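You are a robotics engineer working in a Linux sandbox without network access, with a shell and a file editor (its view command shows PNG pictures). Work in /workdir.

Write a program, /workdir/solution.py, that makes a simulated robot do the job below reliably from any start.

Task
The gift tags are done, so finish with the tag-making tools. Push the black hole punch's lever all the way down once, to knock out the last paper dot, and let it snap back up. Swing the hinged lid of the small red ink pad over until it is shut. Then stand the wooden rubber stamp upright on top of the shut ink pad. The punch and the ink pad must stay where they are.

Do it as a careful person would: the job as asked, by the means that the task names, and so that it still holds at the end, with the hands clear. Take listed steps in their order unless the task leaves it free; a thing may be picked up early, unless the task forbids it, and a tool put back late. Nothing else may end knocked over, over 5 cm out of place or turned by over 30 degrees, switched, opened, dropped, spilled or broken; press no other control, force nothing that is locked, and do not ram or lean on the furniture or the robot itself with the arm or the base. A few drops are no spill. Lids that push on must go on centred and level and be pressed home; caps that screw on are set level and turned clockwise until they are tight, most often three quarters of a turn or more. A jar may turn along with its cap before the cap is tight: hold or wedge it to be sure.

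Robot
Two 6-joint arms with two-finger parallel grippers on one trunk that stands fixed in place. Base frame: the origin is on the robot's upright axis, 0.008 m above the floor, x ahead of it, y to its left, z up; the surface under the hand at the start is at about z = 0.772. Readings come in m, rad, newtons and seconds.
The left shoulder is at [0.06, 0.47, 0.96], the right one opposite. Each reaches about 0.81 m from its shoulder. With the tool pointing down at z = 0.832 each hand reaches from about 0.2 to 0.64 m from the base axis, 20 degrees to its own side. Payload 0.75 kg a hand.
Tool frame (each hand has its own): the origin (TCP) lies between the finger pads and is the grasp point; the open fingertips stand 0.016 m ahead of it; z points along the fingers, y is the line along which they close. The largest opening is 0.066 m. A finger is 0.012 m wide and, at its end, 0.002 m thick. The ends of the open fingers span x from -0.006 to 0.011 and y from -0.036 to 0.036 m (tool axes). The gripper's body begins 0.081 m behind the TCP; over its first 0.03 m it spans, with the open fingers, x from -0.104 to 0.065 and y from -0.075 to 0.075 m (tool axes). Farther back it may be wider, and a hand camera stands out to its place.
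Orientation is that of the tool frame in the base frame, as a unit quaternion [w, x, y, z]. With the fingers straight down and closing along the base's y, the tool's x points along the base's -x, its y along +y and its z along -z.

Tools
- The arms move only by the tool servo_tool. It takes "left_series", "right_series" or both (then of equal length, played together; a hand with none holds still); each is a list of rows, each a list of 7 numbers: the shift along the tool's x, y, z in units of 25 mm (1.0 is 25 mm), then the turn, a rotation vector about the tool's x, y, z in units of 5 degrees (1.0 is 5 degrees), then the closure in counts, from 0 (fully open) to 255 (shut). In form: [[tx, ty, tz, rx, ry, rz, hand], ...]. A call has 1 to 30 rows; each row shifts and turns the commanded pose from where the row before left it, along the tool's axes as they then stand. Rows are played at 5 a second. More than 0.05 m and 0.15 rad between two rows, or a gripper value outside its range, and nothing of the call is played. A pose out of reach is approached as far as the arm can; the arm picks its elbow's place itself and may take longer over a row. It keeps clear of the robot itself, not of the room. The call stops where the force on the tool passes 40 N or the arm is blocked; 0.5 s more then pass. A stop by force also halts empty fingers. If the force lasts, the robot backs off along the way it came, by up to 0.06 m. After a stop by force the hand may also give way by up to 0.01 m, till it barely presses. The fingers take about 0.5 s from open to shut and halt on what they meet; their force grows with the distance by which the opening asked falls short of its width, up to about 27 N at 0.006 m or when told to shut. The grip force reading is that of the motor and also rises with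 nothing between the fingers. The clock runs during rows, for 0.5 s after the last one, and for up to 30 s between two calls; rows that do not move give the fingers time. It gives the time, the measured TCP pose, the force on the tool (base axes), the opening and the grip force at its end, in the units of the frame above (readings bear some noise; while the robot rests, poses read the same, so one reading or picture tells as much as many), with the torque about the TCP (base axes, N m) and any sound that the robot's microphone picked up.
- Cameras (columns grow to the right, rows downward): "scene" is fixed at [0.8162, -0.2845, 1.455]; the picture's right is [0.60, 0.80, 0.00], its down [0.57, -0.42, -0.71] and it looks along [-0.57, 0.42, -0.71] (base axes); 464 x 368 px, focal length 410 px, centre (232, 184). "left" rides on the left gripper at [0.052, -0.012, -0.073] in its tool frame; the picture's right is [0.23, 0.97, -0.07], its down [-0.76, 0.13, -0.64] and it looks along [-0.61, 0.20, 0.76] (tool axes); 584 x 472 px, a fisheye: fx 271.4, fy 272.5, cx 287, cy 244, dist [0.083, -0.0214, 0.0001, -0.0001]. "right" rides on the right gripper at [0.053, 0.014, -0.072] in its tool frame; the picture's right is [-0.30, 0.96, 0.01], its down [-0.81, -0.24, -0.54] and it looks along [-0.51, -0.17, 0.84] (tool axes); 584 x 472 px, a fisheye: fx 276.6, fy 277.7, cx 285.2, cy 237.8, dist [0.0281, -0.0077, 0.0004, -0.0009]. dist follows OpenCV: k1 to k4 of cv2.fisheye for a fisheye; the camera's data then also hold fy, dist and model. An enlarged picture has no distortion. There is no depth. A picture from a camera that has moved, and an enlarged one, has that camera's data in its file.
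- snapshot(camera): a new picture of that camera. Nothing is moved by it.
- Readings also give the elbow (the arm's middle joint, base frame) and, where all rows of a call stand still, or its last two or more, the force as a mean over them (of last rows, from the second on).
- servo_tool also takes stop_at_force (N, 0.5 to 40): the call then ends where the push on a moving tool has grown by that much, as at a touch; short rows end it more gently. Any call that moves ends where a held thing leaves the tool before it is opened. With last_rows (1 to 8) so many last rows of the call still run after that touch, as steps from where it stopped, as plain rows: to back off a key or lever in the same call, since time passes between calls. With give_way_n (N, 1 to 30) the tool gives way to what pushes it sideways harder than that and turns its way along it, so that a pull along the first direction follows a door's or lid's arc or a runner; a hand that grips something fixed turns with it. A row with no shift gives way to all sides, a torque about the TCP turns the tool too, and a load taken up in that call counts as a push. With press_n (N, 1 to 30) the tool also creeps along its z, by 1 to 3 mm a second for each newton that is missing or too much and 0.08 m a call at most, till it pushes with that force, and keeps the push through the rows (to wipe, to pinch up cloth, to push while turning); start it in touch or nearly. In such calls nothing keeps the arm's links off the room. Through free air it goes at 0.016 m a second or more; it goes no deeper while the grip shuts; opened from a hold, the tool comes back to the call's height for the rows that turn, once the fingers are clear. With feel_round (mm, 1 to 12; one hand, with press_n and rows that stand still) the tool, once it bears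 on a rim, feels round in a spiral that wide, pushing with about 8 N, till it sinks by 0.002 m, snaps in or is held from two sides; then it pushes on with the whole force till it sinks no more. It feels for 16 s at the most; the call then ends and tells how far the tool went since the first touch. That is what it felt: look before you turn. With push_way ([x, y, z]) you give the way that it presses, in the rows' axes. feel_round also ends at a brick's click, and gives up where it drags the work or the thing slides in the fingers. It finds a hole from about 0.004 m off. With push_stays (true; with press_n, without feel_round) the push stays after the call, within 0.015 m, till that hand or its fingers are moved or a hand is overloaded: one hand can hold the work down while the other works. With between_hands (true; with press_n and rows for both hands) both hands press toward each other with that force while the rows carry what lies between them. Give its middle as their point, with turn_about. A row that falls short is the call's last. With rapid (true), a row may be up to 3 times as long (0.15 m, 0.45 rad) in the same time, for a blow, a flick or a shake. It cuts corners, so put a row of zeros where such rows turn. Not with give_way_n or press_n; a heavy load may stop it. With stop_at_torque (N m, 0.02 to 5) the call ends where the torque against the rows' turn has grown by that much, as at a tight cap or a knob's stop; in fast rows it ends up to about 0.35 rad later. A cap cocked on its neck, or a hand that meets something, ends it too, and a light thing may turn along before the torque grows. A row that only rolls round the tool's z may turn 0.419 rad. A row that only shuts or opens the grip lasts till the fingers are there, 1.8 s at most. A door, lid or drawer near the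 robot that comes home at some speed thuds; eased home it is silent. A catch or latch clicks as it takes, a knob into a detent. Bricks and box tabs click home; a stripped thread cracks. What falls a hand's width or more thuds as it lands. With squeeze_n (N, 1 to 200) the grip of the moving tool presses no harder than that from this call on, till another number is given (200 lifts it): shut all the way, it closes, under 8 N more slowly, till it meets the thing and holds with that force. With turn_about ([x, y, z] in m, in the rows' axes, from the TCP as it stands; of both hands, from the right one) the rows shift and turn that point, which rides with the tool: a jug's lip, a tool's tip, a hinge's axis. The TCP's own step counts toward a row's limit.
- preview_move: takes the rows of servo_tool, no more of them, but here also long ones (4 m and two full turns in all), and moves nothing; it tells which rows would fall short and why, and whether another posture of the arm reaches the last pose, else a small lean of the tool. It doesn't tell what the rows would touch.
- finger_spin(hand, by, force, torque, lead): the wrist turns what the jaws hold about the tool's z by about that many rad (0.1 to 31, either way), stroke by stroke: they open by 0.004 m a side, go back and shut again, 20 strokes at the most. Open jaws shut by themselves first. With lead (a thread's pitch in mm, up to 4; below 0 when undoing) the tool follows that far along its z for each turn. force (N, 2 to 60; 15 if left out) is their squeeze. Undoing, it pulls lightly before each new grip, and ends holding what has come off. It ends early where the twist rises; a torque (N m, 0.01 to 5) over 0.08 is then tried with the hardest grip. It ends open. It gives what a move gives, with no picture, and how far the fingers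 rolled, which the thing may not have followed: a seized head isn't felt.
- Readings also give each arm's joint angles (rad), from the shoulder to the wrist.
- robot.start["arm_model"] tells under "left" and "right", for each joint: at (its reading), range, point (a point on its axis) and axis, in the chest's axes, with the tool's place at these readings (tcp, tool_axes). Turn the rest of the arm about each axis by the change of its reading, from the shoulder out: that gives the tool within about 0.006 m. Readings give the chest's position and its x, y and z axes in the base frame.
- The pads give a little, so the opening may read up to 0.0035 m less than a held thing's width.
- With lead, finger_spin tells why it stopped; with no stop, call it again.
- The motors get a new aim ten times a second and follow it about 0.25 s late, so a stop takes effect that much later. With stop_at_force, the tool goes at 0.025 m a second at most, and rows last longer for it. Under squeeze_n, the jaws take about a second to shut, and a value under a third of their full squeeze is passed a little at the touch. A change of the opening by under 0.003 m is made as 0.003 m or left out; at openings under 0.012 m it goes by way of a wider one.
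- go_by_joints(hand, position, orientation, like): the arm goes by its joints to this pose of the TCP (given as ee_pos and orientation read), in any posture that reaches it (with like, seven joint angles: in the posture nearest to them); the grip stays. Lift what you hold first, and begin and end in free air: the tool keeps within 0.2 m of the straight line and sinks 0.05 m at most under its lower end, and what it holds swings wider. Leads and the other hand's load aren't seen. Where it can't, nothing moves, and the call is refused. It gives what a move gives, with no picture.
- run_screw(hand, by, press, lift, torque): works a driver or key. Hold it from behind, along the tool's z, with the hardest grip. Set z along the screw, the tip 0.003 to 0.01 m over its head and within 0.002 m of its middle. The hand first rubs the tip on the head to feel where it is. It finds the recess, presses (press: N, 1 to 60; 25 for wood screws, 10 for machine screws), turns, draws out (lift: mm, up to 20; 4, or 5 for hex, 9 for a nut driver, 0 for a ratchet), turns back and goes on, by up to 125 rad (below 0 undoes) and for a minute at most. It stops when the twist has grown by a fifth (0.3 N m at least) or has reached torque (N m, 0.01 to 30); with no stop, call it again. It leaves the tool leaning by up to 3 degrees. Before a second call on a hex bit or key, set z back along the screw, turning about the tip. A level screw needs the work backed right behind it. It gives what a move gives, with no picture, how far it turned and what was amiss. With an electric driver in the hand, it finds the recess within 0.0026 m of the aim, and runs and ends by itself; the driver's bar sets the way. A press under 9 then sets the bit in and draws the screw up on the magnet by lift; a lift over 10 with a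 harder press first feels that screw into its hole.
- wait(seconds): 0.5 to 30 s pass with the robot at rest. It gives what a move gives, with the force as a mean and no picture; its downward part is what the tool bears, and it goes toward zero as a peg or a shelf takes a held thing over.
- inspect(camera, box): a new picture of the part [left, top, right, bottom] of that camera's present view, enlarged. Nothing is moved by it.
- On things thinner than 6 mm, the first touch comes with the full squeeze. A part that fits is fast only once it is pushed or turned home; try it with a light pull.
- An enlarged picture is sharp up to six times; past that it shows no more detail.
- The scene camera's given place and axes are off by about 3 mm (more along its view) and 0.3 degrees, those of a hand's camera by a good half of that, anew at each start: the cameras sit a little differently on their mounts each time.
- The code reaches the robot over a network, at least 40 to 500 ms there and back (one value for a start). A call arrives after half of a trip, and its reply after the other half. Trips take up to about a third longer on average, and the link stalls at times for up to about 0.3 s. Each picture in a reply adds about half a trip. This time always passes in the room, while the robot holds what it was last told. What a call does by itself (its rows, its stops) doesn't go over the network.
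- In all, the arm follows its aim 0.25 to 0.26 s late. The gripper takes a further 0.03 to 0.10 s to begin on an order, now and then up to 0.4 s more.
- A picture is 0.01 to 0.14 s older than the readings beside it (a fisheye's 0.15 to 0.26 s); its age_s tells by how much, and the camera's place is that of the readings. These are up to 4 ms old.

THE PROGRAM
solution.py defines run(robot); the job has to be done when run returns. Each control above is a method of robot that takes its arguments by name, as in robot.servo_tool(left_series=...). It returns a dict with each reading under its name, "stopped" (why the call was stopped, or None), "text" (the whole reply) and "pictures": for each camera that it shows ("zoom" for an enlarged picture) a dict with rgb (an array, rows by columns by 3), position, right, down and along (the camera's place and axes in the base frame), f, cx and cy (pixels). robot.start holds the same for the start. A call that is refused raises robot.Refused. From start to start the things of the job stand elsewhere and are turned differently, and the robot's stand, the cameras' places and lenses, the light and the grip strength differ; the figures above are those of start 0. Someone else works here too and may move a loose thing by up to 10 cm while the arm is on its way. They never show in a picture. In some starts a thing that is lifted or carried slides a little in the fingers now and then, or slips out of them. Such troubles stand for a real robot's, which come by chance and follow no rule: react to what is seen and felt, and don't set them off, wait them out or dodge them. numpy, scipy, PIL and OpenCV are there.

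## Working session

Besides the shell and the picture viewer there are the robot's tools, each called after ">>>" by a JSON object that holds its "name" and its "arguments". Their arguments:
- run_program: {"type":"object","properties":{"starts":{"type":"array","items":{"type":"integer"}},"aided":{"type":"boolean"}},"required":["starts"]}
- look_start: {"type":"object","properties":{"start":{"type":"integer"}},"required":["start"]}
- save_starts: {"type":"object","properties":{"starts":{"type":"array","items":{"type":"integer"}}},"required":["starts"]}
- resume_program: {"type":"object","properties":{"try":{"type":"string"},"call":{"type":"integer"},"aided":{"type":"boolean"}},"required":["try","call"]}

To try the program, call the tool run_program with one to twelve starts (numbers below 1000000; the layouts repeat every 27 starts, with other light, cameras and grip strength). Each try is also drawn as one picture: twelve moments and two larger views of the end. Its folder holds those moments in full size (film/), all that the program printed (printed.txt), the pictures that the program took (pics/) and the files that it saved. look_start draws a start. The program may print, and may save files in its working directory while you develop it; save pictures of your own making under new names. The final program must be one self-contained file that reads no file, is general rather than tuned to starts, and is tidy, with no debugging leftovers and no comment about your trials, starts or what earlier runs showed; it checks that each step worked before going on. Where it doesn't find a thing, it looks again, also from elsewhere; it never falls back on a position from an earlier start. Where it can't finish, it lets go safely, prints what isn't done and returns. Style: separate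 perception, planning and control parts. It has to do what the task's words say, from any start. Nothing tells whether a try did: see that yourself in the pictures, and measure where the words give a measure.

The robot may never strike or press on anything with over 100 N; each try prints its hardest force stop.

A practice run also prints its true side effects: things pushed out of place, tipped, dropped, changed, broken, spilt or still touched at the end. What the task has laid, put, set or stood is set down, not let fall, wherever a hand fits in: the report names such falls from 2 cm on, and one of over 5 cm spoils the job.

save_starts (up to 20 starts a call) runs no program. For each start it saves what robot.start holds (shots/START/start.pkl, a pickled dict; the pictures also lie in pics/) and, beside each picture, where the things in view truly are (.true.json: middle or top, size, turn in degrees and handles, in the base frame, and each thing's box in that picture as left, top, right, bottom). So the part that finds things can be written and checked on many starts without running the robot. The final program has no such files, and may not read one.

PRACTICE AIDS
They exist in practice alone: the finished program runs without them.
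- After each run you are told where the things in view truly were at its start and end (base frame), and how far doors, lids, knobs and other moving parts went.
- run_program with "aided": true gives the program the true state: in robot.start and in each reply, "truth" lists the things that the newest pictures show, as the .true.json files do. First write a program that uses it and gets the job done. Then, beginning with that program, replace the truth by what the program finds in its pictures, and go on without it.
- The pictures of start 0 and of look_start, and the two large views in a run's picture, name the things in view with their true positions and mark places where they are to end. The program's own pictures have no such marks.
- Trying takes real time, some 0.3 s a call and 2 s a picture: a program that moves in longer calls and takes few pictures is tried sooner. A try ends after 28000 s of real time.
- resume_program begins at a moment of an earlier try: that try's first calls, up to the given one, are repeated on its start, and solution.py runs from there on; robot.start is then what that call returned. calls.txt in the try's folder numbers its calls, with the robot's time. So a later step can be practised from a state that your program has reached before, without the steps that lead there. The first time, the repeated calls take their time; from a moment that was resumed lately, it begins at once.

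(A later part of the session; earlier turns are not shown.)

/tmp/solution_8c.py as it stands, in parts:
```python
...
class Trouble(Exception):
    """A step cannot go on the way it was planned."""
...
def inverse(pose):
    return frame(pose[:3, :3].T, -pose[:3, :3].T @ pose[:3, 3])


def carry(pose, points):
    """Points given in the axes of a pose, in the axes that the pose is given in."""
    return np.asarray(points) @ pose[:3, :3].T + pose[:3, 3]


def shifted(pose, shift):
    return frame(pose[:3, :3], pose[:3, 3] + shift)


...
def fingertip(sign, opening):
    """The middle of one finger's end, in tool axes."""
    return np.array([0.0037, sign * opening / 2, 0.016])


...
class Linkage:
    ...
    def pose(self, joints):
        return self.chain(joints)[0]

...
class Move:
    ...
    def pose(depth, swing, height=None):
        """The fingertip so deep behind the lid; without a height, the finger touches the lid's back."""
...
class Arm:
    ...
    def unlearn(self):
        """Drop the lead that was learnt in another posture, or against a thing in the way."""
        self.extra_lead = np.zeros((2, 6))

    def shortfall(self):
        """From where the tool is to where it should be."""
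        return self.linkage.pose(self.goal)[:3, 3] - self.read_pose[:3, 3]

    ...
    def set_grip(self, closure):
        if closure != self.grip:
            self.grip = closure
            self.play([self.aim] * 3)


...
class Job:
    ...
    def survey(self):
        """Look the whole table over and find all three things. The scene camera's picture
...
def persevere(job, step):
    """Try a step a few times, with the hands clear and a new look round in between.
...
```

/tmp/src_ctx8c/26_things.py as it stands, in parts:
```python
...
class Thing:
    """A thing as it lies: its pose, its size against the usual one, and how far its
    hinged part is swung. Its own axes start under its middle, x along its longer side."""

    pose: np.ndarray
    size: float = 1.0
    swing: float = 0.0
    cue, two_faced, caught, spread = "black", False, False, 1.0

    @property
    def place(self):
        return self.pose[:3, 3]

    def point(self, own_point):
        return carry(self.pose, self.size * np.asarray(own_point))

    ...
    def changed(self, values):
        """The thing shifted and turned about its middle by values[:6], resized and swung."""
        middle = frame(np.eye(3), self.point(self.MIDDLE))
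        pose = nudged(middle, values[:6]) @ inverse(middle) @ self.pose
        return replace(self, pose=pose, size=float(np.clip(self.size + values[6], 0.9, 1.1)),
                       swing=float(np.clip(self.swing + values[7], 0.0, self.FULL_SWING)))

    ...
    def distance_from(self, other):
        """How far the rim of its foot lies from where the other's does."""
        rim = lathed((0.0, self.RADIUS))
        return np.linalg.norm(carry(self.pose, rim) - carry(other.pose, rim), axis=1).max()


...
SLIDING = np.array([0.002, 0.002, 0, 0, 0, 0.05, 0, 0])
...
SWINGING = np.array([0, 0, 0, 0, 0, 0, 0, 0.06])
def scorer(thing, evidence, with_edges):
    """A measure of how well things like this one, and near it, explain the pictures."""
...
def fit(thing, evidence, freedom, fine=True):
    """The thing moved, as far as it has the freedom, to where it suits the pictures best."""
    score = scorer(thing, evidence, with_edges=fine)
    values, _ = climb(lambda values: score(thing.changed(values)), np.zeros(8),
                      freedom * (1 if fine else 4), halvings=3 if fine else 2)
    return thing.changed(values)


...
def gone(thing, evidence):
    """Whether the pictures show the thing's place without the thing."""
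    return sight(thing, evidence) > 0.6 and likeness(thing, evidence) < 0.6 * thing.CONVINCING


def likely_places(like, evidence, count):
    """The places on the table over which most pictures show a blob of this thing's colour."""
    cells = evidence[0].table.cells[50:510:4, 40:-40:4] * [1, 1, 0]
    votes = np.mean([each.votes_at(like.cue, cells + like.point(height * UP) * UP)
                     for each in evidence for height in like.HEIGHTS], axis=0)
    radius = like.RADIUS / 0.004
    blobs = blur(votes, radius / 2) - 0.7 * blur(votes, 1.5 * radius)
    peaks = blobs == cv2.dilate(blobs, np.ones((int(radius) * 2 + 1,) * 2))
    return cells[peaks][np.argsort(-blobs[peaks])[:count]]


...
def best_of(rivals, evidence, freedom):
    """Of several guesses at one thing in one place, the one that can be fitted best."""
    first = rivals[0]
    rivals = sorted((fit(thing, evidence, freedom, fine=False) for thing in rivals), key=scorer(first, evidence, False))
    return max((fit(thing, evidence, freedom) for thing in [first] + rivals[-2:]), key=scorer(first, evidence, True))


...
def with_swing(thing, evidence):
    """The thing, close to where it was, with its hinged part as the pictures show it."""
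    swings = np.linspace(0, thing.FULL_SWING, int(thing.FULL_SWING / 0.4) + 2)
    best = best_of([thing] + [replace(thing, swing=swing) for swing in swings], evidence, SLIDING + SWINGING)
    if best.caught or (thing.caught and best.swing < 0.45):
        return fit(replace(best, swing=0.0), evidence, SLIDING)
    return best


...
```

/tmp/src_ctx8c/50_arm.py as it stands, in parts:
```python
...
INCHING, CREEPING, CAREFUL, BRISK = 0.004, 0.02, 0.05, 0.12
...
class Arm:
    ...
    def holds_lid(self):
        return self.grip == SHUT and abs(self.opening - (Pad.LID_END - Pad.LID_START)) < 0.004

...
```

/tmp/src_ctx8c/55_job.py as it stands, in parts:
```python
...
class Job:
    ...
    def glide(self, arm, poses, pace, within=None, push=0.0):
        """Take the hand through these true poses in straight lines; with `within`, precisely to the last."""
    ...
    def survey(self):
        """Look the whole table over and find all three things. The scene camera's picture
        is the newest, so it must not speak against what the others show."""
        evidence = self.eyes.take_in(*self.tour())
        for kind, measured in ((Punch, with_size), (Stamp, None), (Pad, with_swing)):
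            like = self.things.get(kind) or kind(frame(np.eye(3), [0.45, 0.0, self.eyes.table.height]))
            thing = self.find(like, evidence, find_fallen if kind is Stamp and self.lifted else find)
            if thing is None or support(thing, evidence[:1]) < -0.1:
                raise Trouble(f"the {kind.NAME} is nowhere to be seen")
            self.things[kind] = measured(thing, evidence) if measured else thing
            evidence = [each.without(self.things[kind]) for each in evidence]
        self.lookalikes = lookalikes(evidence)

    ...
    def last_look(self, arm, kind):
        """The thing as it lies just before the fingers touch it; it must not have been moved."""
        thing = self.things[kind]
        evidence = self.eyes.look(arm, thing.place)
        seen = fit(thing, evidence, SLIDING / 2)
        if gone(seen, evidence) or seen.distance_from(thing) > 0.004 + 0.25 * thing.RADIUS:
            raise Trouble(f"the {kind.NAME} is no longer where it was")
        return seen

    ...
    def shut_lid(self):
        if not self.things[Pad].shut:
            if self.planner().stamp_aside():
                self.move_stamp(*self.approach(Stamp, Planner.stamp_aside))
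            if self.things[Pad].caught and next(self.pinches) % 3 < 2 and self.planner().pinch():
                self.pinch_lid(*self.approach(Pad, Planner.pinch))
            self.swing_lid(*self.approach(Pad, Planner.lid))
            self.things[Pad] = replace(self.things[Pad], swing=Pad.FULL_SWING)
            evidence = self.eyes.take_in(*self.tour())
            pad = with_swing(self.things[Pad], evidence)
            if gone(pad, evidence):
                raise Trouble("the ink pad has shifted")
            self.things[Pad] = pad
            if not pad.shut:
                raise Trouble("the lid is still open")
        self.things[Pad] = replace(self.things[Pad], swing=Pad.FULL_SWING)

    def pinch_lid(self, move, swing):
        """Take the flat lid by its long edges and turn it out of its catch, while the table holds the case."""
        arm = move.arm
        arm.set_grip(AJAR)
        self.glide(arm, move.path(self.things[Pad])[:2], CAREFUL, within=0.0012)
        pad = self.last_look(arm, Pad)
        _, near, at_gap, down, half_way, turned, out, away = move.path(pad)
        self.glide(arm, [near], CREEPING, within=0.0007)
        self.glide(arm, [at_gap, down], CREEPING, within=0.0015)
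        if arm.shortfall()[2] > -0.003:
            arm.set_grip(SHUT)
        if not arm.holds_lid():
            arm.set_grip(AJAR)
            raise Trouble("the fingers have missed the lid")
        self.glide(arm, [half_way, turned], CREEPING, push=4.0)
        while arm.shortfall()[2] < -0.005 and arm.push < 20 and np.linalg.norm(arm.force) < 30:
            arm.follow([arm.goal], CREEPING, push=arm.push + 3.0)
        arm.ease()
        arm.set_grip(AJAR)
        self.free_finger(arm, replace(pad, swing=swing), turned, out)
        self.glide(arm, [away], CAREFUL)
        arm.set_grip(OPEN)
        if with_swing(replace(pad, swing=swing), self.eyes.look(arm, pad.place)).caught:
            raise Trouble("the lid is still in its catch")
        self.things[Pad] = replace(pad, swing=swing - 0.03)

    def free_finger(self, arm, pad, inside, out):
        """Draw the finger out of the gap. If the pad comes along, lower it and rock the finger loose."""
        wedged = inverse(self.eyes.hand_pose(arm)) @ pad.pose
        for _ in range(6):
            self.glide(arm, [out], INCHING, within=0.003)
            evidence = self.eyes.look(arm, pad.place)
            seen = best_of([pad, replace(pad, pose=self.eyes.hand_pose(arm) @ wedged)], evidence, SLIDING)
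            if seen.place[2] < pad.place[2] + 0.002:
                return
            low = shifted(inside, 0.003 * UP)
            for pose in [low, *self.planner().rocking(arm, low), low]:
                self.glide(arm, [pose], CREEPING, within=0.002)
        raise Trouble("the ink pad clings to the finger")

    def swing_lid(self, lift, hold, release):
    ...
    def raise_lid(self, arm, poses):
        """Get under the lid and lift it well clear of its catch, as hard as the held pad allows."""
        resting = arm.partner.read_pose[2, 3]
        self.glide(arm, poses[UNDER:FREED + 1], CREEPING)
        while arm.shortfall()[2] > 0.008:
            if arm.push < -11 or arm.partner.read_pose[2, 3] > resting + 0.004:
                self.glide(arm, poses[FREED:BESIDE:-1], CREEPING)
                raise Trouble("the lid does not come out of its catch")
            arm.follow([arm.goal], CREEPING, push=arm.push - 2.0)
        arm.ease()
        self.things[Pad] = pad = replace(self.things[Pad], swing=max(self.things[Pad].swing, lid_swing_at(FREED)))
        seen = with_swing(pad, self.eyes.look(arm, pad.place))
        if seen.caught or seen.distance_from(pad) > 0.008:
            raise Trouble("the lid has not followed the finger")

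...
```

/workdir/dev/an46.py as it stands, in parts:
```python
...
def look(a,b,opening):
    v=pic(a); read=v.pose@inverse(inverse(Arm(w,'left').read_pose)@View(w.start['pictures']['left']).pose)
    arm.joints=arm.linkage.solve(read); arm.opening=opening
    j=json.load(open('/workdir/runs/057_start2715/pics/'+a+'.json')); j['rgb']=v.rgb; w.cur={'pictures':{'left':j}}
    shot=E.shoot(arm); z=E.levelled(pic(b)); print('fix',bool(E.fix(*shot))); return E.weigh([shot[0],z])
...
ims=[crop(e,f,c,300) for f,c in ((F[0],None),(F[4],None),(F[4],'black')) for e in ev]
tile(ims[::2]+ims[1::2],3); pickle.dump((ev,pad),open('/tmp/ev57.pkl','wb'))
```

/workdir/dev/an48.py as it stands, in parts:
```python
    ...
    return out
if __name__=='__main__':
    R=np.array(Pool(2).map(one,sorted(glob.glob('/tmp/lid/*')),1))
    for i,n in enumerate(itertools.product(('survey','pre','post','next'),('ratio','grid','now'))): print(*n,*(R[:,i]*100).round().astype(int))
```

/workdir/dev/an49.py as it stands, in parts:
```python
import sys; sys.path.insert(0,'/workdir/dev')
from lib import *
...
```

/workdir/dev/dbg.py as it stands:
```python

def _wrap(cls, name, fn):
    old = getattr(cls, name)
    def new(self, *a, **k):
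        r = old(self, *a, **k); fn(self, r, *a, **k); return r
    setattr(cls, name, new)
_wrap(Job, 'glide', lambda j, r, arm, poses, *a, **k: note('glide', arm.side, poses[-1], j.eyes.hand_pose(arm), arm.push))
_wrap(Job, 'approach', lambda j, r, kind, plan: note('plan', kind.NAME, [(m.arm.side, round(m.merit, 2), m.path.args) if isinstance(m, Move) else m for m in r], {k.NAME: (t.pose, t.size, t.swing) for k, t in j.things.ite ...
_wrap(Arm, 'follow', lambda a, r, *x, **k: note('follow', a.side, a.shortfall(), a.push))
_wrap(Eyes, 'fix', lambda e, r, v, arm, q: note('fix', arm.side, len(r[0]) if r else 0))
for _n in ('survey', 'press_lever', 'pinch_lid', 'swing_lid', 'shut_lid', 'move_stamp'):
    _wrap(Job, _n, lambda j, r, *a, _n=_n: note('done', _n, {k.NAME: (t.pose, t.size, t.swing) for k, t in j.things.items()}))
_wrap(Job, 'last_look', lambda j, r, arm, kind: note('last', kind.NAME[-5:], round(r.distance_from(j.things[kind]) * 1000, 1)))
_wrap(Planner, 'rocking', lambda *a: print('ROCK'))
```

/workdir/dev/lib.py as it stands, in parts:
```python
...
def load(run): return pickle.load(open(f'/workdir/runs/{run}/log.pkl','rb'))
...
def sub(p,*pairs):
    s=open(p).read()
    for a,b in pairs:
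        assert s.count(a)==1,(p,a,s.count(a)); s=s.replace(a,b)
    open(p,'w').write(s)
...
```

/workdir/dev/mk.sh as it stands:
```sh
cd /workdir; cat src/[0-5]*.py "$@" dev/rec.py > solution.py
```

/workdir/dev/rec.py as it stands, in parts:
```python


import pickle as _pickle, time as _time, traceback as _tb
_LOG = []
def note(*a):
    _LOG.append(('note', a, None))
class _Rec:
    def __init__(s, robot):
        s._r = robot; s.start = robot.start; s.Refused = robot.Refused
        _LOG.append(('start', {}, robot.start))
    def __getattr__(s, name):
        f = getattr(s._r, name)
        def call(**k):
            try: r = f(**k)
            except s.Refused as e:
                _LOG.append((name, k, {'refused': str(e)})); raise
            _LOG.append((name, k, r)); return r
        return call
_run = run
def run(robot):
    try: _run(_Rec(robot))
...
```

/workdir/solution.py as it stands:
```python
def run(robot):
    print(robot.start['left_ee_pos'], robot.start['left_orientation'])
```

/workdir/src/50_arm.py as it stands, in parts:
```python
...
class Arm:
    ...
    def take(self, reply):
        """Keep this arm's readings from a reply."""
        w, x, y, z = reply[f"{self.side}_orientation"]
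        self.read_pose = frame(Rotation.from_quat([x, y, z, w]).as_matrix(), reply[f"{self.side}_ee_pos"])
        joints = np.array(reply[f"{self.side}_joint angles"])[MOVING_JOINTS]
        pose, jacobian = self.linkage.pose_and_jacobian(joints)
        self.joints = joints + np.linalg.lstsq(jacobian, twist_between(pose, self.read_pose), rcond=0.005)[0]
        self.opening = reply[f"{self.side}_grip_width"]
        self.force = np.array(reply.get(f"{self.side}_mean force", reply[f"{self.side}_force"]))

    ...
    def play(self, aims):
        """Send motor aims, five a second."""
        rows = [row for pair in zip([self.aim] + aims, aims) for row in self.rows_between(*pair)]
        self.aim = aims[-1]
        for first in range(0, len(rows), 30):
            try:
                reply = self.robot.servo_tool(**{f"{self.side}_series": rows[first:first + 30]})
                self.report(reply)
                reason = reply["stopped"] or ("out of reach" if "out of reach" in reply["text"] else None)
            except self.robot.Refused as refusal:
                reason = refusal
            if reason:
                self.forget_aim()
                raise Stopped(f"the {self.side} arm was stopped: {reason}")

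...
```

```bash
cd /workdir && export OMP_NUM_THREADS=1 OPENBLAS_NUM_THREADS=1 && python - <<'P'
import sys; sys.path.insert(0,'dev')
from lib import sub
sub('src/26_things.py',
 ('''    best = best_of([thing] + [replace(thing, swing=swing) for swing in swings], evidence, SLIDING + SWINGING)
    if best.caught or (thing.caught and best.swing < 0.45):
        return fit(replace(best, swing=0.0), evidence, SLIDING)
    return best
''','''    return best_of([thing] + [replace(thing, swing=swing) for swing in swings], evidence, SLIDING + SWINGING)


def with_lid(pad, evidence):
    """The same for the pad. A lid just out of its catch looks much like a flat one, so
    a caught lid is taken to have stayed so, and for a freed one the two are compared."""
    best = with_swing(pad, evidence)
    if best.swing > 0.45:
        return best
    swings = [0.0] if pad.caught else [0.0, 0.24, 0.32, 0.4]
    trials = [fit(replace(start, swing=swing), evidence, SLIDING) for start in (pad, best) for swing in swings]
    return max(trials, key=scorer(pad, evidence, True))
'''),
 ('cue, two_faced, caught, spread = "black", False, False, 1.0','cue, two_faced, spread = "black", False, 1.0'),
 ('''def likely_places(''','''def strayed(seen, thing, evidence):
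    """Whether a thing, fitted anew to the pictures, is missing or well off its place."""
    return gone(seen, evidence) or seen.distance_from(thing) > 0.004 + 0.25 * thing.RADIUS


def likely_places('''))
sub('src/55_job.py',
 ("(Pad, with_swing)","(Pad, with_lid)"),
 ("        if gone(seen, evidence) or seen.distance_from(thing) > 0.004 + 0.25 * thing.RADIUS:\n","        if strayed(seen, thing, evidence):\n"),
 ("next(self.pinches) % 3 < 2","next(self.pinches) % 5 < 4"),
 ('''            pad = with_swing(self.things[Pad], evidence)
            if gone(pad, evidence):
''','''            pad = with_lid(self.things[Pad], evidence)
            if strayed(pad, self.things[Pad], evidence):
'''),
 ('''        pad = self.last_look(arm, Pad)
        _, near, at_gap, down, half_way, turned, out, away = move.path(pad)
        self.glide(arm, [near], CREEPING, within=0.0007)
        self.glide(arm, [at_gap, down], CREEPING, within=0.0015)
        if arm.shortfall()[2] > -0.003:
            arm.set_grip(SHUT)
''','''        pad = self.last_look(arm, Pad)
        half_way, turned, out, away = self.enter_gap(move, pad)
        arm.set_grip(SHUT)
'''),
 ('''        if with_swing(replace(pad, swing=swing), self.eyes.look(arm, pad.place)).caught:
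            raise Trouble("the lid is still in its catch")
        self.things[Pad] = replace(pad, swing=swing - 0.03)
''','''        self.things[Pad] = replace(pad, swing=swing - 0.03)
        if with_lid(self.things[Pad], self.eyes.look(arm, pad.place)).caught:
            raise Trouble("the lid is still in its catch")

    def enter_gap(self, move, pad):
        """Lower the fingers round the lid; if one lands on a rim, try a little to either side.
        Gives the rest of the path."""
        for aside in (0.0, 0.002, -0.002):
            _, near, at_gap, down, *rest = (shifted(pose, aside * pad.pose[:3, 1]) for pose in move.path(pad))
            self.glide(move.arm, [near], CREEPING, within=0.0007)
            self.glide(move.arm, [at_gap, down], CREEPING, within=0.0015)
            if move.arm.shortfall()[2] > -0.003:
                return rest
            move.arm.unlearn()
        raise Trouble("the fingers do not get down round the lid")
'''),
 ("        seen = with_swing(pad, self.eyes.look(arm, pad.place))\n","        seen = with_lid(pad, self.eyes.look(arm, pad.place))\n"),
 ("    for _ in range(6):\n        try:","    for _ in range(8):\n        try:"))
P
cat > dev/an50.py <<'P'
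import sys; sys.path.insert(0,'/workdir/dev')
from lib import *
from multiprocessing import Pool
def one(f):
    d=pickle.load(open(f,'rb')); a=with_lid(d['pad0'],d['survey'])
    return [a.swing,a.distance_from(d['pad0'])*100,with_lid(replace(d['pad0'],swing=.35),d['survey']).swing,with_lid(replace(d['pad0'],swing=.35),d['pre']).swing,with_lid(d['pad'],d['post']).swing]
if __name__=='__main__':
    R=np.array(Pool(2).map(one,sorted(glob.glob('/tmp/lid/*')),1))
    for i,n in enumerate(('survey','dist.1mm','survey flat?','pre flat?','post')): print(n,*(R[:,i]*100).round().astype(int))
P
python dev/an50.py; python - <<'P'
import sys; sys.path.insert(0,'dev')
from lib import *
ev,pad=pickle.load(open('/tmp/ev57.pkl','rb'))
print([with_lid(replace(pad,swing=.35).changed([*np.random.randn(2)*0.0015,0,0,0,np.random.randn()*.02,0,0]),ev).swing for _ in range(10)])
# heights at the pinch's down pose
import os
out=[]
for r in sorted(os.listdir('runs')):
    if r[:3] in ('051','052','053','058'):
        A=load(r); i=[k for k,l in enumerate(A) if l[0]=='servo_tool' and any(abs(l[2][s+'_grip_width']-0.051)<0.003 and l[1].get(s+'_series',[[0]*7])[-1][6]==255 for s in SIDES)]
        if i: out.append([l[1][2][2] for l in A[:i[0]] if l[0]=='note' and l[1][0]=='follow'][-1])
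print(np.round(np.array(out)*1000,1))
P
```

```text
survey 0 0 0 0 0 0 0 0 0 0 0 0 0 0 0 0 0 0 0 0 0 0 0 0 0 0 0 0
dist.1mm 0 0 0 0 0 0 0 0 0 4 0 0 0 0 0 0 0 0 0 0 0 0 0 0 0 0 0 0
survey flat? 24 0 0 0 0 0 0 0 0 0 0 0 0 0 0 0 0 0 0 0 24 0 0 24 0 0 0 0
pre flat? 0 0 0 0 0 0 0 0 0 0 0 0 40 0 0 0 0 0 0 0 40 54 32 0 0 24 0 0
post 24 40 40 24 40 24 49 40 32 24 32 32 56 32 32 32 40 40 40 40 40 24 32 32 53 51 40 40
[0.32, 0.32, 0.32, 0.32, 0.32, 0.32, 0.32, 0.32, 0.32, 0.32]
[ 0.7 -0.1 -1.  -0.3  0.6  0.6  0.7  0.2 -0.3 -0.4 -1.3 -0.1 -0.1 -0.8  0.2 -2.  -0.9 -1.  -0.9  0.5  0.4 -0.7  0.6 -0.8 -0.3 -1.1 -0.6 -1.3]
```

```bash
cd /workdir && cp -r src /tmp/src_ctx8d && cat > dev/x_off.py <<'P'

def run(robot):
    import os
    off = {'2715': -3, '2720': 3, '2723': -4, '2719': 2.5}[os.getcwd().split('start')[-1]] / 1000
    _eg = Job.enter_gap
    Job.enter_gap = lambda s, move, pad: _eg(s, move, replace(pad, pose=shifted(pad.pose, off * pad.pose[:3, 1])))
    class End(BaseException): pass
    def stop(*a): raise End
    Job.swing_lid = stop
    j = Job(robot); j.survey()
    try: persevere(j, j.shut_lid)
    except End: print('pinched', off)
P
bash dev/mk.sh dev/dbg.py dev/x_off.py
```

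```text
(no output)
```

>>> {"name": "run_program", "arguments": {"starts": [2715,2720,2723,2719], "aided": true}}

```text
start 2715: the program ran to its end; ended at 144 s after 73 calls; force stops 0; side effects: none; picture: runs/063_start2715/film.png
truly, at the start (base frame, m): hole punch lever middle [0.449, 0.196, 0.842], turned to -0.0 degrees (shut 0.0, open 16.0); ink pad lid middle [0.505, 0.099, 0.798], turned to -0.0 degrees (shut 0.0, open 180.0); rubber stamp middle [0.574, -0.225, 0.827], turned -103.0 degrees; red ink pad middle [0.473, 0.052, 0.796], turned -35.0 degrees; fox card middle [0.585, -0.081, 0.788], turned -13.0 degrees; hole punch middle [0.459, 0.197, 0.805], turned -84.0 degrees; paper hat cutout middle [0.637, -0.017, 0.788], turned 121.0 degrees; frosted paper sprig middle [0.667, -0.08, 0.788], turned 52.0 degrees; plywood sledge shape middle [0.664, 0.012, 0.79], turned 76.0 degrees; paper poinsettia middle [0.667, 0.015, 0.788], turned 69.0 degrees; paper deer cutout middle [0.692, -0.096, 0.789], turned 30.0 degrees; paper baubles cutout middle [0.683, -0.021, 0.789], turned -124.0 degrees; foam tape roll middle [0.645, 0.077, 0.792], turned -84.0 degrees; paper poinsettia middle [0.682, 0.032, 0.788], turned -8.0 degrees; paper snowball cutout middle [0.701, -0.008, 0.788], turned 18.0 degrees; paper leaf middle [0.713, -0.049, 0.788], turned -29.0 degrees
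truly, at the end (base frame, m): hole punch lever middle [0.449, 0.196, 0.842], turned to -0.0 degrees (shut 0.0, open 16.0); ink pad lid middle [0.504, 0.096, 0.806], turned to 16.8 degrees (shut 0.0, open 180.0); rubber stamp middle [0.574, -0.225, 0.827], turned -103.0 degrees; red ink pad middle [0.472, 0.05, 0.796], turned -35.0 degrees; foam tape roll middle [0.645, 0.077, 0.792], turned -84.0 degrees; hole punch middle [0.459, 0.197, 0.805], turned -84.0 degrees; paper poinsettia middle [0.667, 0.015, 0.788], turned 69.0 degrees; plywood sledge shape middle [0.664, 0.012, 0.79], turned 76.0 degrees; greeting card middle [0.617, 0.244, 0.788], turned -29.0 degrees; paper poinsettia middle [0.682, 0.032, 0.788], turned -8.0 degrees; paper hat cutout middle [0.637, -0.017, 0.788], turned 121.0 degrees; paper poinsettia middle [0.698, 0.013, 0.788], turned 5.0 degrees; paper baubles cutout middle [0.683, -0.021, 0.789], turned -124.0 degrees; paper snowball cutout middle [0.701, -0.008, 0.788], turned 18.0 degrees; fox card middle [0.585, -0.081, 0.788], turned -13.0 degrees; small paper poinsettia middle [0.711, -0.006, 0.789], turned 94.0 degrees
truly, parts that move: hole punch lever turns from 0 (shut) to 16 (open) degrees: -0 at the start, -0 to -0 on the way, -0 at the end; ink pad lid turns from 0 (shut) to 180 (open) degrees: -0 at the start, -0 to 26.4 on the way, 16.8 at the end
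pinched -0.003

start 2720: the program ran to its end; ended at 279 s after 139 calls; force stops 0; side effects: none; picture: runs/063_start2720/film.png
truly, at the start (base frame, m): hole punch lever middle [0.485, 0.195, 0.842], turned to -0.0 degrees (shut 0.0, open 16.0); ink pad lid middle [0.408, 0.0, 0.798], turned to -0.0 degrees (shut 0.0, open 180.0); rubber stamp middle [0.449, -0.21, 0.826], turned -36.0 degrees; red ink pad middle [0.457, 0.026, 0.795], turned 118.0 degrees; fox card middle [0.534, -0.159, 0.788], turned -104.0 degrees; paper hat cutout middle [0.599, -0.056, 0.788], turned 44.0 degrees
truly, at the end (base frame, m): hole punch lever middle [0.485, 0.195, 0.842], turned to -0.0 degrees (shut 0.0, open 16.0); ink pad lid middle [0.431, 0.003, 0.807], turned to 19.2 degrees (shut 0.0, open 180.0); rubber stamp middle [0.449, -0.21, 0.826], turned -36.0 degrees; red ink pad middle [0.483, 0.023, 0.795], turned 111.0 degrees; fox card middle [0.534, -0.159, 0.788], turned -104.0 degrees; paper hat cutout middle [0.599, -0.056, 0.788], turned 44.0 degrees; hole punch middle [0.493, 0.189, 0.805], turned -122.0 degrees; plywood sledge shape middle [0.647, -0.037, 0.79], turned 63.0 degrees; foam tape roll middle [0.643, 0.031, 0.792], turned -97.0 degrees; paper poinsettia middle [0.65, -0.035, 0.787], turned 56.0 degrees; frosted paper sprig middle [0.629, -0.128, 0.787], turned 38.0 degrees; paper baubles cutout middle [0.658, -0.074, 0.789], turned -138.0 degrees; paper poinsettia middle [0.669, -0.022, 0.788], turned -22.0 degrees; paper deer cutout middle [0.65, -0.149, 0.788], turned 16.0 degrees; paper snowball cutout middle [0.678, -0.064, 0.788], turned 5.0 degrees; paper poinsettia middle [0.681, -0.044, 0.788], turned -8.0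 degrees
truly, parts that move: hole punch lever turns from 0 (shut) to 16 (open) degrees: -0 at the start, -0 to -0 on the way, -0 at the end; ink pad lid turns from 0 (shut) to 180 (open) degrees: -0 at the start, -0 to 19.9 on the way, 19.2 at the end
Trouble: the fingers have missed the lid.
pinched 0.003

start 2723: the program ran to its end; ended at 291 s after 143 calls; force stops 0; side effects: none; picture: runs/063_start2723/film.png
truly, at the start (base frame, m): hole punch lever middle [0.489, 0.214, 0.841], turned to -0.0 degrees (shut 0.0, open 16.0); ink pad lid middle [0.403, 0.01, 0.796], turned to -0.0 degrees (shut 0.0, open 180.0); rubber stamp middle [0.576, -0.151, 0.824], turned 165.0 degrees; red ink pad middle [0.45, 0.042, 0.793], turned 124.0 degrees; fox card middle [0.606, -0.09, 0.786], turned -91.0 degrees; paper hat cutout middle [0.613, -0.025, 0.786], turned 92.0 degrees
truly, at the end (base frame, m): hole punch lever middle [0.489, 0.214, 0.841], turned to -0.0 degrees (shut 0.0, open 16.0); ink pad lid middle [0.407, 0.014, 0.806], turned to 20.5 degrees (shut 0.0, open 180.0); rubber stamp middle [0.576, -0.151, 0.824], turned 165.0 degrees; red ink pad middle [0.454, 0.044, 0.793], turned 123.0 degrees; paper hat cutout middle [0.613, -0.025, 0.786], turned 92.0 degrees; fox card middle [0.606, -0.09, 0.786], turned -91.0 degrees; hole punch middle [0.497, 0.219, 0.803], turned -59.0 degrees; plywood sledge shape middle [0.654, -0.011, 0.788], turned 65.0 degrees; frosted paper sprig middle [0.64, -0.101, 0.785], turned 41.0 degrees; paper poinsettia middle [0.658, -0.008, 0.785], turned 58.0 degrees; foam tape roll middle [0.648, 0.057, 0.79], turned -95.0 degrees; paper baubles cutout middle [0.667, -0.047, 0.787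], turned -135.0 degrees; paper deer cutout middle [0.661, -0.122, 0.786], turned 19.0 degrees; paper poinsettia middle [0.676, 0.006, 0.786], turned -19.0 degrees; paper snowball cutout middle [0.686, -0.037, 0.786], turned 7.0 degrees; paper poinsettia middle [0.688, -0.016, 0.786], turned -6.0 degrees
truly, parts that move: hole punch lever turns from 0 (shut) to 16 (open) degrees: -0 at the start, -0 to -0 on the way, -0 at the end; ink pad lid turns from 0 (shut) to 180 (open) degrees: -0 at the start, -0 to 20.7 on the way, 20.5 at the end
Trouble: the fingers do not get down round the lid.
pinched -0.004

start 2719: the program ran to its end; ended at 181 s after 81 calls; force stops 0; side effects: none; picture: runs/063_start2719/film.png
truly, at the start (base frame, m): hole punch lever middle [0.464, 0.162, 0.83], turned to -0.0 degrees (shut 0.0, open 16.0); ink pad lid middle [0.409, 0.031, 0.783], turned to -0.0 degrees (shut 0.0, open 180.0); rubber stamp middle [0.418, -0.071, 0.812], turned 121.0 degrees; red ink pad middle [0.355, 0.047, 0.781], turned -107.0 degrees; hole punch middle [0.474, 0.164, 0.791], turned -83.0 degrees; fox card middle [0.543, -0.174, 0.773], turned -50.0 degrees; paper hat cutout middle [0.582, -0.071, 0.774], turned 68.0 degrees
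truly, at the end (base frame, m): hole punch lever middle [0.464, 0.162, 0.83], turned to -0.0 degrees (shut 0.0, open 16.0); ink pad lid middle [0.407, 0.033, 0.793], turned to 20.6 degrees (shut 0.0, open 180.0); rubber stamp middle [0.319, -0.178, 0.812], turned 179.0 degrees; red ink pad middle [0.353, 0.048, 0.781], turned -106.0 degrees; paper hat cutout middle [0.582, -0.071, 0.774], turned 68.0 degrees; hole punch middle [0.474, 0.164, 0.791], turned -83.0 degrees; foam tape roll middle [0.613, 0.014, 0.777], turned -95.0 degrees; fox card middle [0.543, -0.174, 0.773], turned -50.0 degrees; plywood sledge shape middle [0.619, -0.054, 0.775], turned 65.0 degrees; paper poinsettia middle [0.623, -0.051, 0.773], turned 58.0 degrees; paper baubles cutout middle [0.632, -0.09, 0.774], turned -135.0 degrees; paper poinsettia middle [0.641, -0.037, 0.774], turned -19.0 degrees; frosted paper sprig middle [0.605, -0.144, 0.773], turned 41.0 degrees; paper poinsettia middle [0.653, -0.06, 0.773], turned -6.0 degrees; paper snowball cutout middle [0.651, -0.08, 0.773], turned 7.0 degrees; small paper poinsettia middle [0.662, -0.08, 0.774], turned 83.0 degrees
truly, parts that move: hole punch lever turns from 0 (shut) to 16 (open) degrees: -0 at the start, -0 to -0 on the way, -0 at the end; ink pad lid turns from 0 (shut) to 180 (open) degrees: -0 at the start, -0 to 20.7 on the way, 20.6 at the end
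pinched 0.0025
```

```bash
cd /workdir && python dev/tl.py 063_start2720 30 42 | cut -c1-90 && python - <<'P'
import sys; sys.path.insert(0,'dev')
from lib import sub
s=open('src/55_job.py').read()
a=s.index('    def enter_gap'); b=s.index('    def free_finger')
s=s[:a]+'''    def take_lid(self, move, pad):
        """Get the fingers round the lid, if need be a little to either side. They close only part way
        till they feel it, so that a miss does not drag the pad. Gives the rest of the path."""
        arm = move.arm
        for aside in (0.0, 0.002, -0.002):
            _, near, at_gap, down, *rest = (shifted(pose, aside * pad.pose[:3, 1]) for pose in move.path(pad))
            self.glide(arm, [near], CREEPING, within=0.0007)
            self.glide(arm, [at_gap, down], CREEPING, within=0.0015)
            if arm.shortfall()[2] > -0.003:
                arm.set_grip(NARROW)
            if arm.holds_lid():
                arm.set_grip(SHUT)
                return rest
            arm.set_grip(AJAR)
            arm.unlearn()
        raise Trouble("the fingers have missed the lid")

'''+s[b:]
open('src/55_job.py','w').write(s)
sub('src/55_job.py',('''        half_way, turned, out, away = self.enter_gap(move, pad)
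        arm.set_grip(SHUT)
        if not arm.holds_lid():
            arm.set_grip(AJAR)
            raise Trouble("the fingers have missed the lid")
''','''        half_way, turned, out, away = self.take_lid(move, pad)
'''))
sub('src/50_arm.py',("return self.grip == SHUT and abs(self.opening - (Pad","return self.grip >= NARROW and abs(self.opening - (Pad"))
P
sed -i "s/enter_gap/take_lid/g; s/'2723': -4/'2723': 3.5/" dev/x_off.py; bash dev/mk.sh dev/dbg.py dev/x_off.py
```

```text
   short [ 0.89  0.01 -0.36] push 0
30 snapshot left
31 inspect scene   fix 276
32 inspect scene
== plan ink pad [('left', np.float64(-0.5))]
33 t81 l n3 z869.2 F[-10  15   1] w57 
34 t83 l n10 z823.7 F[ 2 -5  6] w57    short [ 0.04  0.91 -0.95] push 0
35 t84 l n4 z821.1 F[ 4 -5  5] w57    short [ 0.04 -0.99  1.65] push 0
36 t86 l n4 z821.2 F[-12  16   1] w57    short [ 0.44 -0.69  1.55] push 0
37 t87 l n4 z822.2 F[-14  18   1] w57    short [0.74 0.11 0.55] push 0
38 snapshot left
39 inspect scene   fix 140   ('last', 'k pad', np.float64(0.3))
40 t89 l n4 z825.0 F[ 12 -17  -6] w57    short [-0.24 -0.18 -2.24] push 0
41 t91 l n4 z824.8 F[-11  14   1] w57    short [ 1.36  0.12 -2.04] push 0
42 t92 l n4 z823.4 F[-10  15   3] w57    short [ 1.16  0.62 -0.64] push 0
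```

>>> {"name": "run_program", "arguments": {"starts": [2720,2723], "aided": true}}

```text
start 2720: the program ran to its end; ended at 591 s after 307 calls; force stops 0; side effects: none; picture: runs/064_start2720/film.png
truly, at the start (base frame, m): hole punch lever middle [0.485, 0.195, 0.842], turned to -0.0 degrees (shut 0.0, open 16.0); ink pad lid middle [0.408, 0.0, 0.798], turned to -0.0 degrees (shut 0.0, open 180.0); rubber stamp middle [0.449, -0.21, 0.826], turned -36.0 degrees; red ink pad middle [0.457, 0.026, 0.795], turned 118.0 degrees; fox card middle [0.534, -0.159, 0.788], turned -104.0 degrees; paper hat cutout middle [0.599, -0.056, 0.788], turned 44.0 degrees
truly, at the end (base frame, m): hole punch lever middle [0.485, 0.195, 0.842], turned to -0.0 degrees (shut 0.0, open 16.0); ink pad lid middle [0.42, -0.004, 0.798], turned to 0.0 degrees (shut 0.0, open 180.0); rubber stamp middle [0.449, -0.21, 0.826], turned -36.0 degrees; red ink pad middle [0.472, 0.018, 0.795], turned 113.0 degrees; fox card middle [0.534, -0.159, 0.788], turned -104.0 degrees; paper hat cutout middle [0.599, -0.056, 0.788], turned 44.0 degrees; frosted paper sprig middle [0.629, -0.128, 0.787], turned 38.0 degrees; plywood sledge shape middle [0.647, -0.037, 0.79], turned 63.0 degrees; paper poinsettia middle [0.65, -0.035, 0.787], turned 56.0 degrees; foam tape roll middle [0.643, 0.031, 0.792], turned -97.0 degrees; paper baubles cutout middle [0.658, -0.074, 0.789], turned -138.0 degrees; hole punch middle [0.493, 0.189, 0.805], turned -122.0 degrees; paper deer cutout middle [0.65, -0.149, 0.788], turned 16.0 degrees; paper poinsettia middle [0.669, -0.022, 0.788], turned -22.0 degrees; paper snowball cutout middle [0.678, -0.064, 0.788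], turned 5.0 degrees; paper poinsettia middle [0.681, -0.044, 0.788], turned -8.0 degrees
truly, parts that move: hole punch lever turns from 0 (shut) to 16 (open) degrees: -0 at the start, -0 to -0 on the way, -0 at the end; ink pad lid turns from 0 (shut) to 180 (open) degrees: -0 at the start, -0 to 0.1 on the way, 0 at the end
Trouble: the fingers have missed the lid.
Trouble: the fingers have missed the lid.
Trouble: the fingers have missed the lid.
Trouble: the fingers have missed the lid.
pinched 0.003

start 2723: the program ran to its end; ended at 174 s after 83 calls; force stops 0; side effects: none; picture: runs/064_start2723/film.png
truly, at the start (base frame, m): hole punch lever middle [0.489, 0.214, 0.841], turned to -0.0 degrees (shut 0.0, open 16.0); ink pad lid middle [0.403, 0.01, 0.796], turned to -0.0 degrees (shut 0.0, open 180.0); rubber stamp middle [0.576, -0.151, 0.824], turned 165.0 degrees; red ink pad middle [0.45, 0.042, 0.793], turned 124.0 degrees; fox card middle [0.606, -0.09, 0.786], turned -91.0 degrees; paper hat cutout middle [0.613, -0.025, 0.786], turned 92.0 degrees
truly, at the end (base frame, m): hole punch lever middle [0.489, 0.214, 0.841], turned to -0.0 degrees (shut 0.0, open 16.0); ink pad lid middle [0.405, 0.008, 0.804], turned to 17.9 degrees (shut 0.0, open 180.0); rubber stamp middle [0.576, -0.151, 0.824], turned 165.0 degrees; red ink pad middle [0.451, 0.04, 0.793], turned 125.0 degrees; paper hat cutout middle [0.613, -0.025, 0.786], turned 92.0 degrees; fox card middle [0.606, -0.09, 0.786], turned -91.0 degrees; hole punch middle [0.497, 0.219, 0.803], turned -59.0 degrees; foam tape roll middle [0.648, 0.057, 0.79], turned -95.0 degrees; plywood sledge shape middle [0.654, -0.011, 0.788], turned 65.0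 degrees; paper poinsettia middle [0.658, -0.008, 0.785], turned 58.0 degrees; frosted paper sprig middle [0.64, -0.101, 0.785], turned 41.0 degrees; paper baubles cutout middle [0.667, -0.047, 0.787], turned -135.0 degrees; paper poinsettia middle [0.676, 0.006, 0.786], turned -19.0 degrees; paper deer cutout middle [0.661, -0.122, 0.786], turned 19.0 degrees; paper snowball cutout middle [0.686, -0.037, 0.786], turned 7.0 degrees; paper poinsettia middle [0.688, -0.016, 0.786], turned -6.0 degrees
truly, parts that move: hole punch lever turns from 0 (shut) to 16 (open) degrees: -0 at the start, -0 to -0 on the way, -0 at the end; ink pad lid turns from 0 (shut) to 180 (open) degrees: -0 at the start, -0 to 18.5 on the way, 17.9 at the end
pinched 0.0035
```

```bash
cd /workdir && cat > dev/an51.py <<'P'
import sys; sys.path.insert(0,'/workdir/dev')
from lib import *
for run in sys.argv[1:]:
    A=load(run); pad=None; print(run); n=0
    for l in A:
        if l[0]=='servo_tool':
            s=[x for x in SIDES if x+'_series' in l[1]][0]; c=l[1][s+'_series'][-1][6]
            if c==80: print('w%.0f'%(l[2][s+'_grip_width']*1000),end=' ')
            n+=1
        if l[0]!='note': continue
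        v=l[1]
        if v[0]=='plan': pad=Pad(*v[-1][Pad.NAME]) if v[1]==Pad.NAME else None; print()
        if v[0]=='last': print('last',v[2],end=' ')
        if v[0]=='glide':
            if pad:
                g,h=(carry(inverse(pad.pose)@p,fingertip(1,0.0))*1000 for p in v[2:4])
                if g[2]<26: print('[%.1f,%.0f>%.1f,%.0f n%d]'%(g[1],g[2],h[1],h[2],n),end=' ')
            n=0
P
python dev/an51.py 064_start2720 063_start2720 064_start2723 063_start2723 063_start2715 063_start2719
```

```text
064_start2720

[58.2,20>58.4,21 n15] last 0.3 [61.3,20>61.3,21 n4] [62.3,7>61.8,12 n5] [63.3,20>64.2,22 n5] [64.3,7>65.4,10 n5] w45 [59.3,20>60.1,21 n7] [60.3,7>59.5,9 n5] w46 
[58.3,21>58.4,19 n19] last 0.4 [61.1,21>60.9,21 n5] [62.1,7>61.6,12 n5] [63.1,21>63.3,21 n3] [64.1,7>63.4,12 n5] [59.1,21>59.8,21 n5] [60.1,7>59.9,12 n5] 
[58.3,20>57.7,20 n19] last 0.3 [61.2,20>62.1,19 n5] [62.2,7>61.3,12 n5] [63.2,20>62.8,21 n5] [64.2,7>63.3,9 n5] w46 [59.2,20>59.1,21 n6] [60.2,7>59.4,11 n5] 
[58.3,21>58.4,22 n19] last 0.4 [61.3,21>61.5,23 n5] [62.3,7>61.7,12 n5] [63.3,21>62.3,19 n5] [64.3,7>62.9,10 n5] w46 [59.3,21>59.3,21 n6] [60.3,7>59.7,12 n5] 
063_start2720

[58.2,20>59.0,20 n18] last 0.3 [61.2,20>62.3,22 n5] [62.2,7>62.3,12 n5] [63.2,20>63.1,19 n5] [64.2,7>63.9,9 n5] 
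[58.2,21>58.3,21 n17] last 0.0 [61.2,21>61.5,21 n1] [62.2,7>61.4,13 n5] [63.2,21>63.7,21 n5] [64.2,7>63.6,13 n5] [59.2,21>58.6,22 n5] [60.2,7>61.2,6 n2] [58.2,18>58.1,16 n3] 
064_start2723

[58.2,20>60.0,23 n19] last 0.3 [61.5,20>61.3,20 n3] [62.5,7>62.9,11 n5] [63.5,20>64.3,20 n5] [64.5,7>64.4,11 n5] [59.5,20>58.5,20 n5] [60.5,7>60.5,5 n1] w51 [58.8,18>59.6,15 n4] 
063_start2723

[58.2,20>57.8,21 n18] last 0.9 [53.7,20>54.0,21 n5] [54.7,7>55.0,10 n5] [55.7,20>55.1,21 n5] [56.7,7>56.5,10 n5] [51.7,20>52.6,22 n5] [52.7,7>52.7,10 n5] 
[58.3,20>58.0,19 n19] last 0.9 [53.9,20>53.5,20 n5] [54.9,7>54.5,11 n5] [55.9,20>57.2,21 n5] [56.9,7>57.1,6 n2] [55.2,18>54.8,16 n3] 
063_start2715

[58.3,20>57.7,19 n16] last 0.1 [55.1,20>54.9,21 n5] [56.1,6>55.4,10 n5] [57.1,20>57.1,21 n5] [58.1,6>57.7,5 n3] [56.7,17>56.1,15 n3] 
063_start2719

last 0.2 last 0.2 
[58.3,21>58.8,22 n7] last 2.2 [58.9,21>58.6,21 n2] [59.9,8>60.1,8 n1] [57.6,19>57.4,18 n3] 
```

```bash
cd /workdir && python - <<'P'
import sys; sys.path.insert(0,'dev')
from lib import sub
sub('src/55_job.py',
('''        arm = move.arm
        arm.set_grip(AJAR)
        self.glide(arm, move.path(self.things[Pad])[:2], CAREFUL, within=0.0012)
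        pad = self.last_look(arm, Pad)
        half_way, turned, out, away = self.take_lid(move, pad)
''','''        half_way, turned, out, away = self.take_lid(move)
        arm, pad = move.arm, self.things[Pad]
'''),
("def take_lid(self, move, pad):","def take_lid(self, move):"),
('''        for aside in (0.0, 0.002, -0.002):
''','''        for aside in 0.0012 * np.array([0, -1, 1, -2, 2]):
            arm.set_grip(AJAR)
            self.glide(arm, move.path(self.things[Pad])[:2], CAREFUL, within=0.0012)
            self.things[Pad] = pad = self.last_look(arm, Pad)
'''),
('''            arm.set_grip(AJAR)
            arm.unlearn()
''','''            arm.unlearn()
'''))
sub('dev/x_off.py',("Job.take_lid = lambda s, move, pad: _eg(s, move, replace(pad, pose=shifted(pad.pose, off * pad.pose[:3, 1])))",
 "Job.take_lid = lambda s, move: _eg(s, replace(move, path=lambda pad: move.path(replace(pad, pose=shifted(pad.pose, off * pad.pose[:3, 1])))))"),("'2720': 3,","'2720': 2.5,"),("'2723': 3.5","'2723': -3.5"))
P
sed -n '/def pinch_lid/,/def free_finger/p' src/55_job.py; bash dev/mk.sh dev/dbg.py dev/x_off.py
```

```text
    def pinch_lid(self, move, swing):
        """Take the flat lid by its long edges and turn it out of its catch, while the table holds the case."""
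        half_way, turned, out, away = self.take_lid(move)
        arm, pad = move.arm, self.things[Pad]
        self.glide(arm, [half_way, turned], CREEPING, push=4.0)
        while arm.shortfall()[2] < -0.005 and arm.push < 20 and np.linalg.norm(arm.force) < 30:
            arm.follow([arm.goal], CREEPING, push=arm.push + 3.0)
        arm.ease()
        arm.set_grip(AJAR)
        self.free_finger(arm, replace(pad, swing=swing), turned, out)
        self.glide(arm, [away], CAREFUL)
        arm.set_grip(OPEN)
        self.things[Pad] = replace(pad, swing=swing - 0.03)
        if with_lid(self.things[Pad], self.eyes.look(arm, pad.place)).caught:
            raise Trouble("the lid is still in its catch")

    def take_lid(self, move):
        """Get the fingers round the lid, if need be a little to either side. They close only part way
        till they feel it, so that a miss does not drag the pad. Gives the rest of the path."""
        arm = move.arm
        for aside in 0.0012 * np.array([0, -1, 1, -2, 2]):
            arm.set_grip(AJAR)
            self.glide(arm, move.path(self.things[Pad])[:2], CAREFUL, within=0.0012)
            self.things[Pad] = pad = self.last_look(arm, Pad)
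            _, near, at_gap, down, *rest = (shifted(pose, aside * pad.pose[:3, 1]) for pose in move.path(pad))
            self.glide(arm, [near], CREEPING, within=0.0007)
            self.glide(arm, [at_gap, down], CREEPING, within=0.0015)
            if arm.shortfall()[2] > -0.003:
                arm.set_grip(NARROW)
            if arm.holds_lid():
                arm.set_grip(SHUT)
                return rest
            arm.unlearn()
        raise Trouble("the fingers have missed the lid")

    def free_finger(self, arm, pad, inside, out):
```

>>> {"name": "run_program", "arguments": {"starts": [2720,2723], "aided": true}}

```text
start 2720: the program ran to its end; ended at 150 s after 73 calls; force stops 0; side effects: none; picture: runs/065_start2720/film.png
truly, at the start (base frame, m): hole punch lever middle [0.485, 0.195, 0.842], turned to -0.0 degrees (shut 0.0, open 16.0); ink pad lid middle [0.408, 0.0, 0.798], turned to -0.0 degrees (shut 0.0, open 180.0); rubber stamp middle [0.449, -0.21, 0.826], turned -36.0 degrees; red ink pad middle [0.457, 0.026, 0.795], turned 118.0 degrees; fox card middle [0.534, -0.159, 0.788], turned -104.0 degrees; paper hat cutout middle [0.599, -0.056, 0.788], turned 44.0 degrees
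truly, at the end (base frame, m): hole punch lever middle [0.485, 0.195, 0.842], turned to -0.0 degrees (shut 0.0, open 16.0); ink pad lid middle [0.41, -0.001, 0.808], turned to 21.5 degrees (shut 0.0, open 180.0); rubber stamp middle [0.449, -0.21, 0.826], turned -36.0 degrees; red ink pad middle [0.459, 0.024, 0.795], turned 118.0 degrees; fox card middle [0.534, -0.159, 0.788], turned -104.0 degrees; paper hat cutout middle [0.599, -0.056, 0.788], turned 44.0 degrees; hole punch middle [0.493, 0.189, 0.805], turned -122.0 degrees; plywood sledge shape middle [0.647, -0.037, 0.79], turned 63.0 degrees; frosted paper sprig middle [0.629, -0.128, 0.787], turned 38.0 degrees; paper poinsettia middle [0.65, -0.035, 0.787], turned 56.0 degrees; foam tape roll middle [0.643, 0.031, 0.792], turned -97.0 degrees; paper baubles cutout middle [0.658, -0.074, 0.789], turned -138.0 degrees; paper poinsettia middle [0.669, -0.022, 0.788], turned -22.0 degrees; paper deer cutout middle [0.65, -0.149, 0.788], turned 16.0 degrees; paper snowball cutout middle [0.678, -0.064, 0.788], turned 5.0 degrees; paper poinsettia middle [0.681, -0.044, 0.788], turned -8.0 degrees
truly, parts that move: hole punch lever turns from 0 (shut) to 16 (open) degrees: -0 at the start, -0 to -0 on the way, -0 at the end; ink pad lid turns from 0 (shut) to 180 (open) degrees: -0 at the start, -0 to 21.5 on the way, 21.5 at the end
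pinched 0.0025

start 2723: the program ran to its end; ended at 213 s after 110 calls; force stops 0; side effects: none; picture: runs/065_start2723/film.png
truly, at the start (base frame, m): hole punch lever middle [0.489, 0.214, 0.841], turned to -0.0 degrees (shut 0.0, open 16.0); ink pad lid middle [0.403, 0.01, 0.796], turned to -0.0 degrees (shut 0.0, open 180.0); rubber stamp middle [0.576, -0.151, 0.824], turned 165.0 degrees; red ink pad middle [0.45, 0.042, 0.793], turned 124.0 degrees; fox card middle [0.606, -0.09, 0.786], turned -91.0 degrees; paper hat cutout middle [0.613, -0.025, 0.786], turned 92.0 degrees
truly, at the end (base frame, m): hole punch lever middle [0.489, 0.214, 0.841], turned to -0.0 degrees (shut 0.0, open 16.0); ink pad lid middle [0.407, 0.004, 0.805], turned to 19.9 degrees (shut 0.0, open 180.0); rubber stamp middle [0.576, -0.151, 0.824], turned 165.0 degrees; red ink pad middle [0.453, 0.036, 0.793], turned 125.0 degrees; paper hat cutout middle [0.613, -0.025, 0.786], turned 92.0 degrees; fox card middle [0.606, -0.09, 0.786], turned -91.0 degrees; hole punch middle [0.497, 0.219, 0.803], turned -59.0 degrees; plywood sledge shape middle [0.654, -0.011, 0.788], turned 65.0 degrees; foam tape roll middle [0.648, 0.057, 0.79], turned -95.0 degrees; paper poinsettia middle [0.658, -0.008, 0.785], turned 58.0 degrees; frosted paper sprig middle [0.64, -0.101, 0.785], turned 41.0 degrees; paper baubles cutout middle [0.667, -0.047, 0.787], turned -135.0 degrees; paper poinsettia middle [0.676, 0.006, 0.786], turned -19.0 degrees; paper deer cutout middle [0.661, -0.122, 0.786], turned 19.0 degrees; paper snowball cutout middle [0.686, -0.037, 0.786], turned 7.0 degrees; paper poinsettia middle [0.688, -0.016, 0.786], turned -6.0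 degrees
truly, parts that move: hole punch lever turns from 0 (shut) to 16 (open) degrees: -0 at the start, -0 to -0 on the way, -0 at the end; ink pad lid turns from 0 (shut) to 180 (open) degrees: -0 at the start, -0 to 19.9 on the way, 19.9 at the end
pinched -0.0035
```

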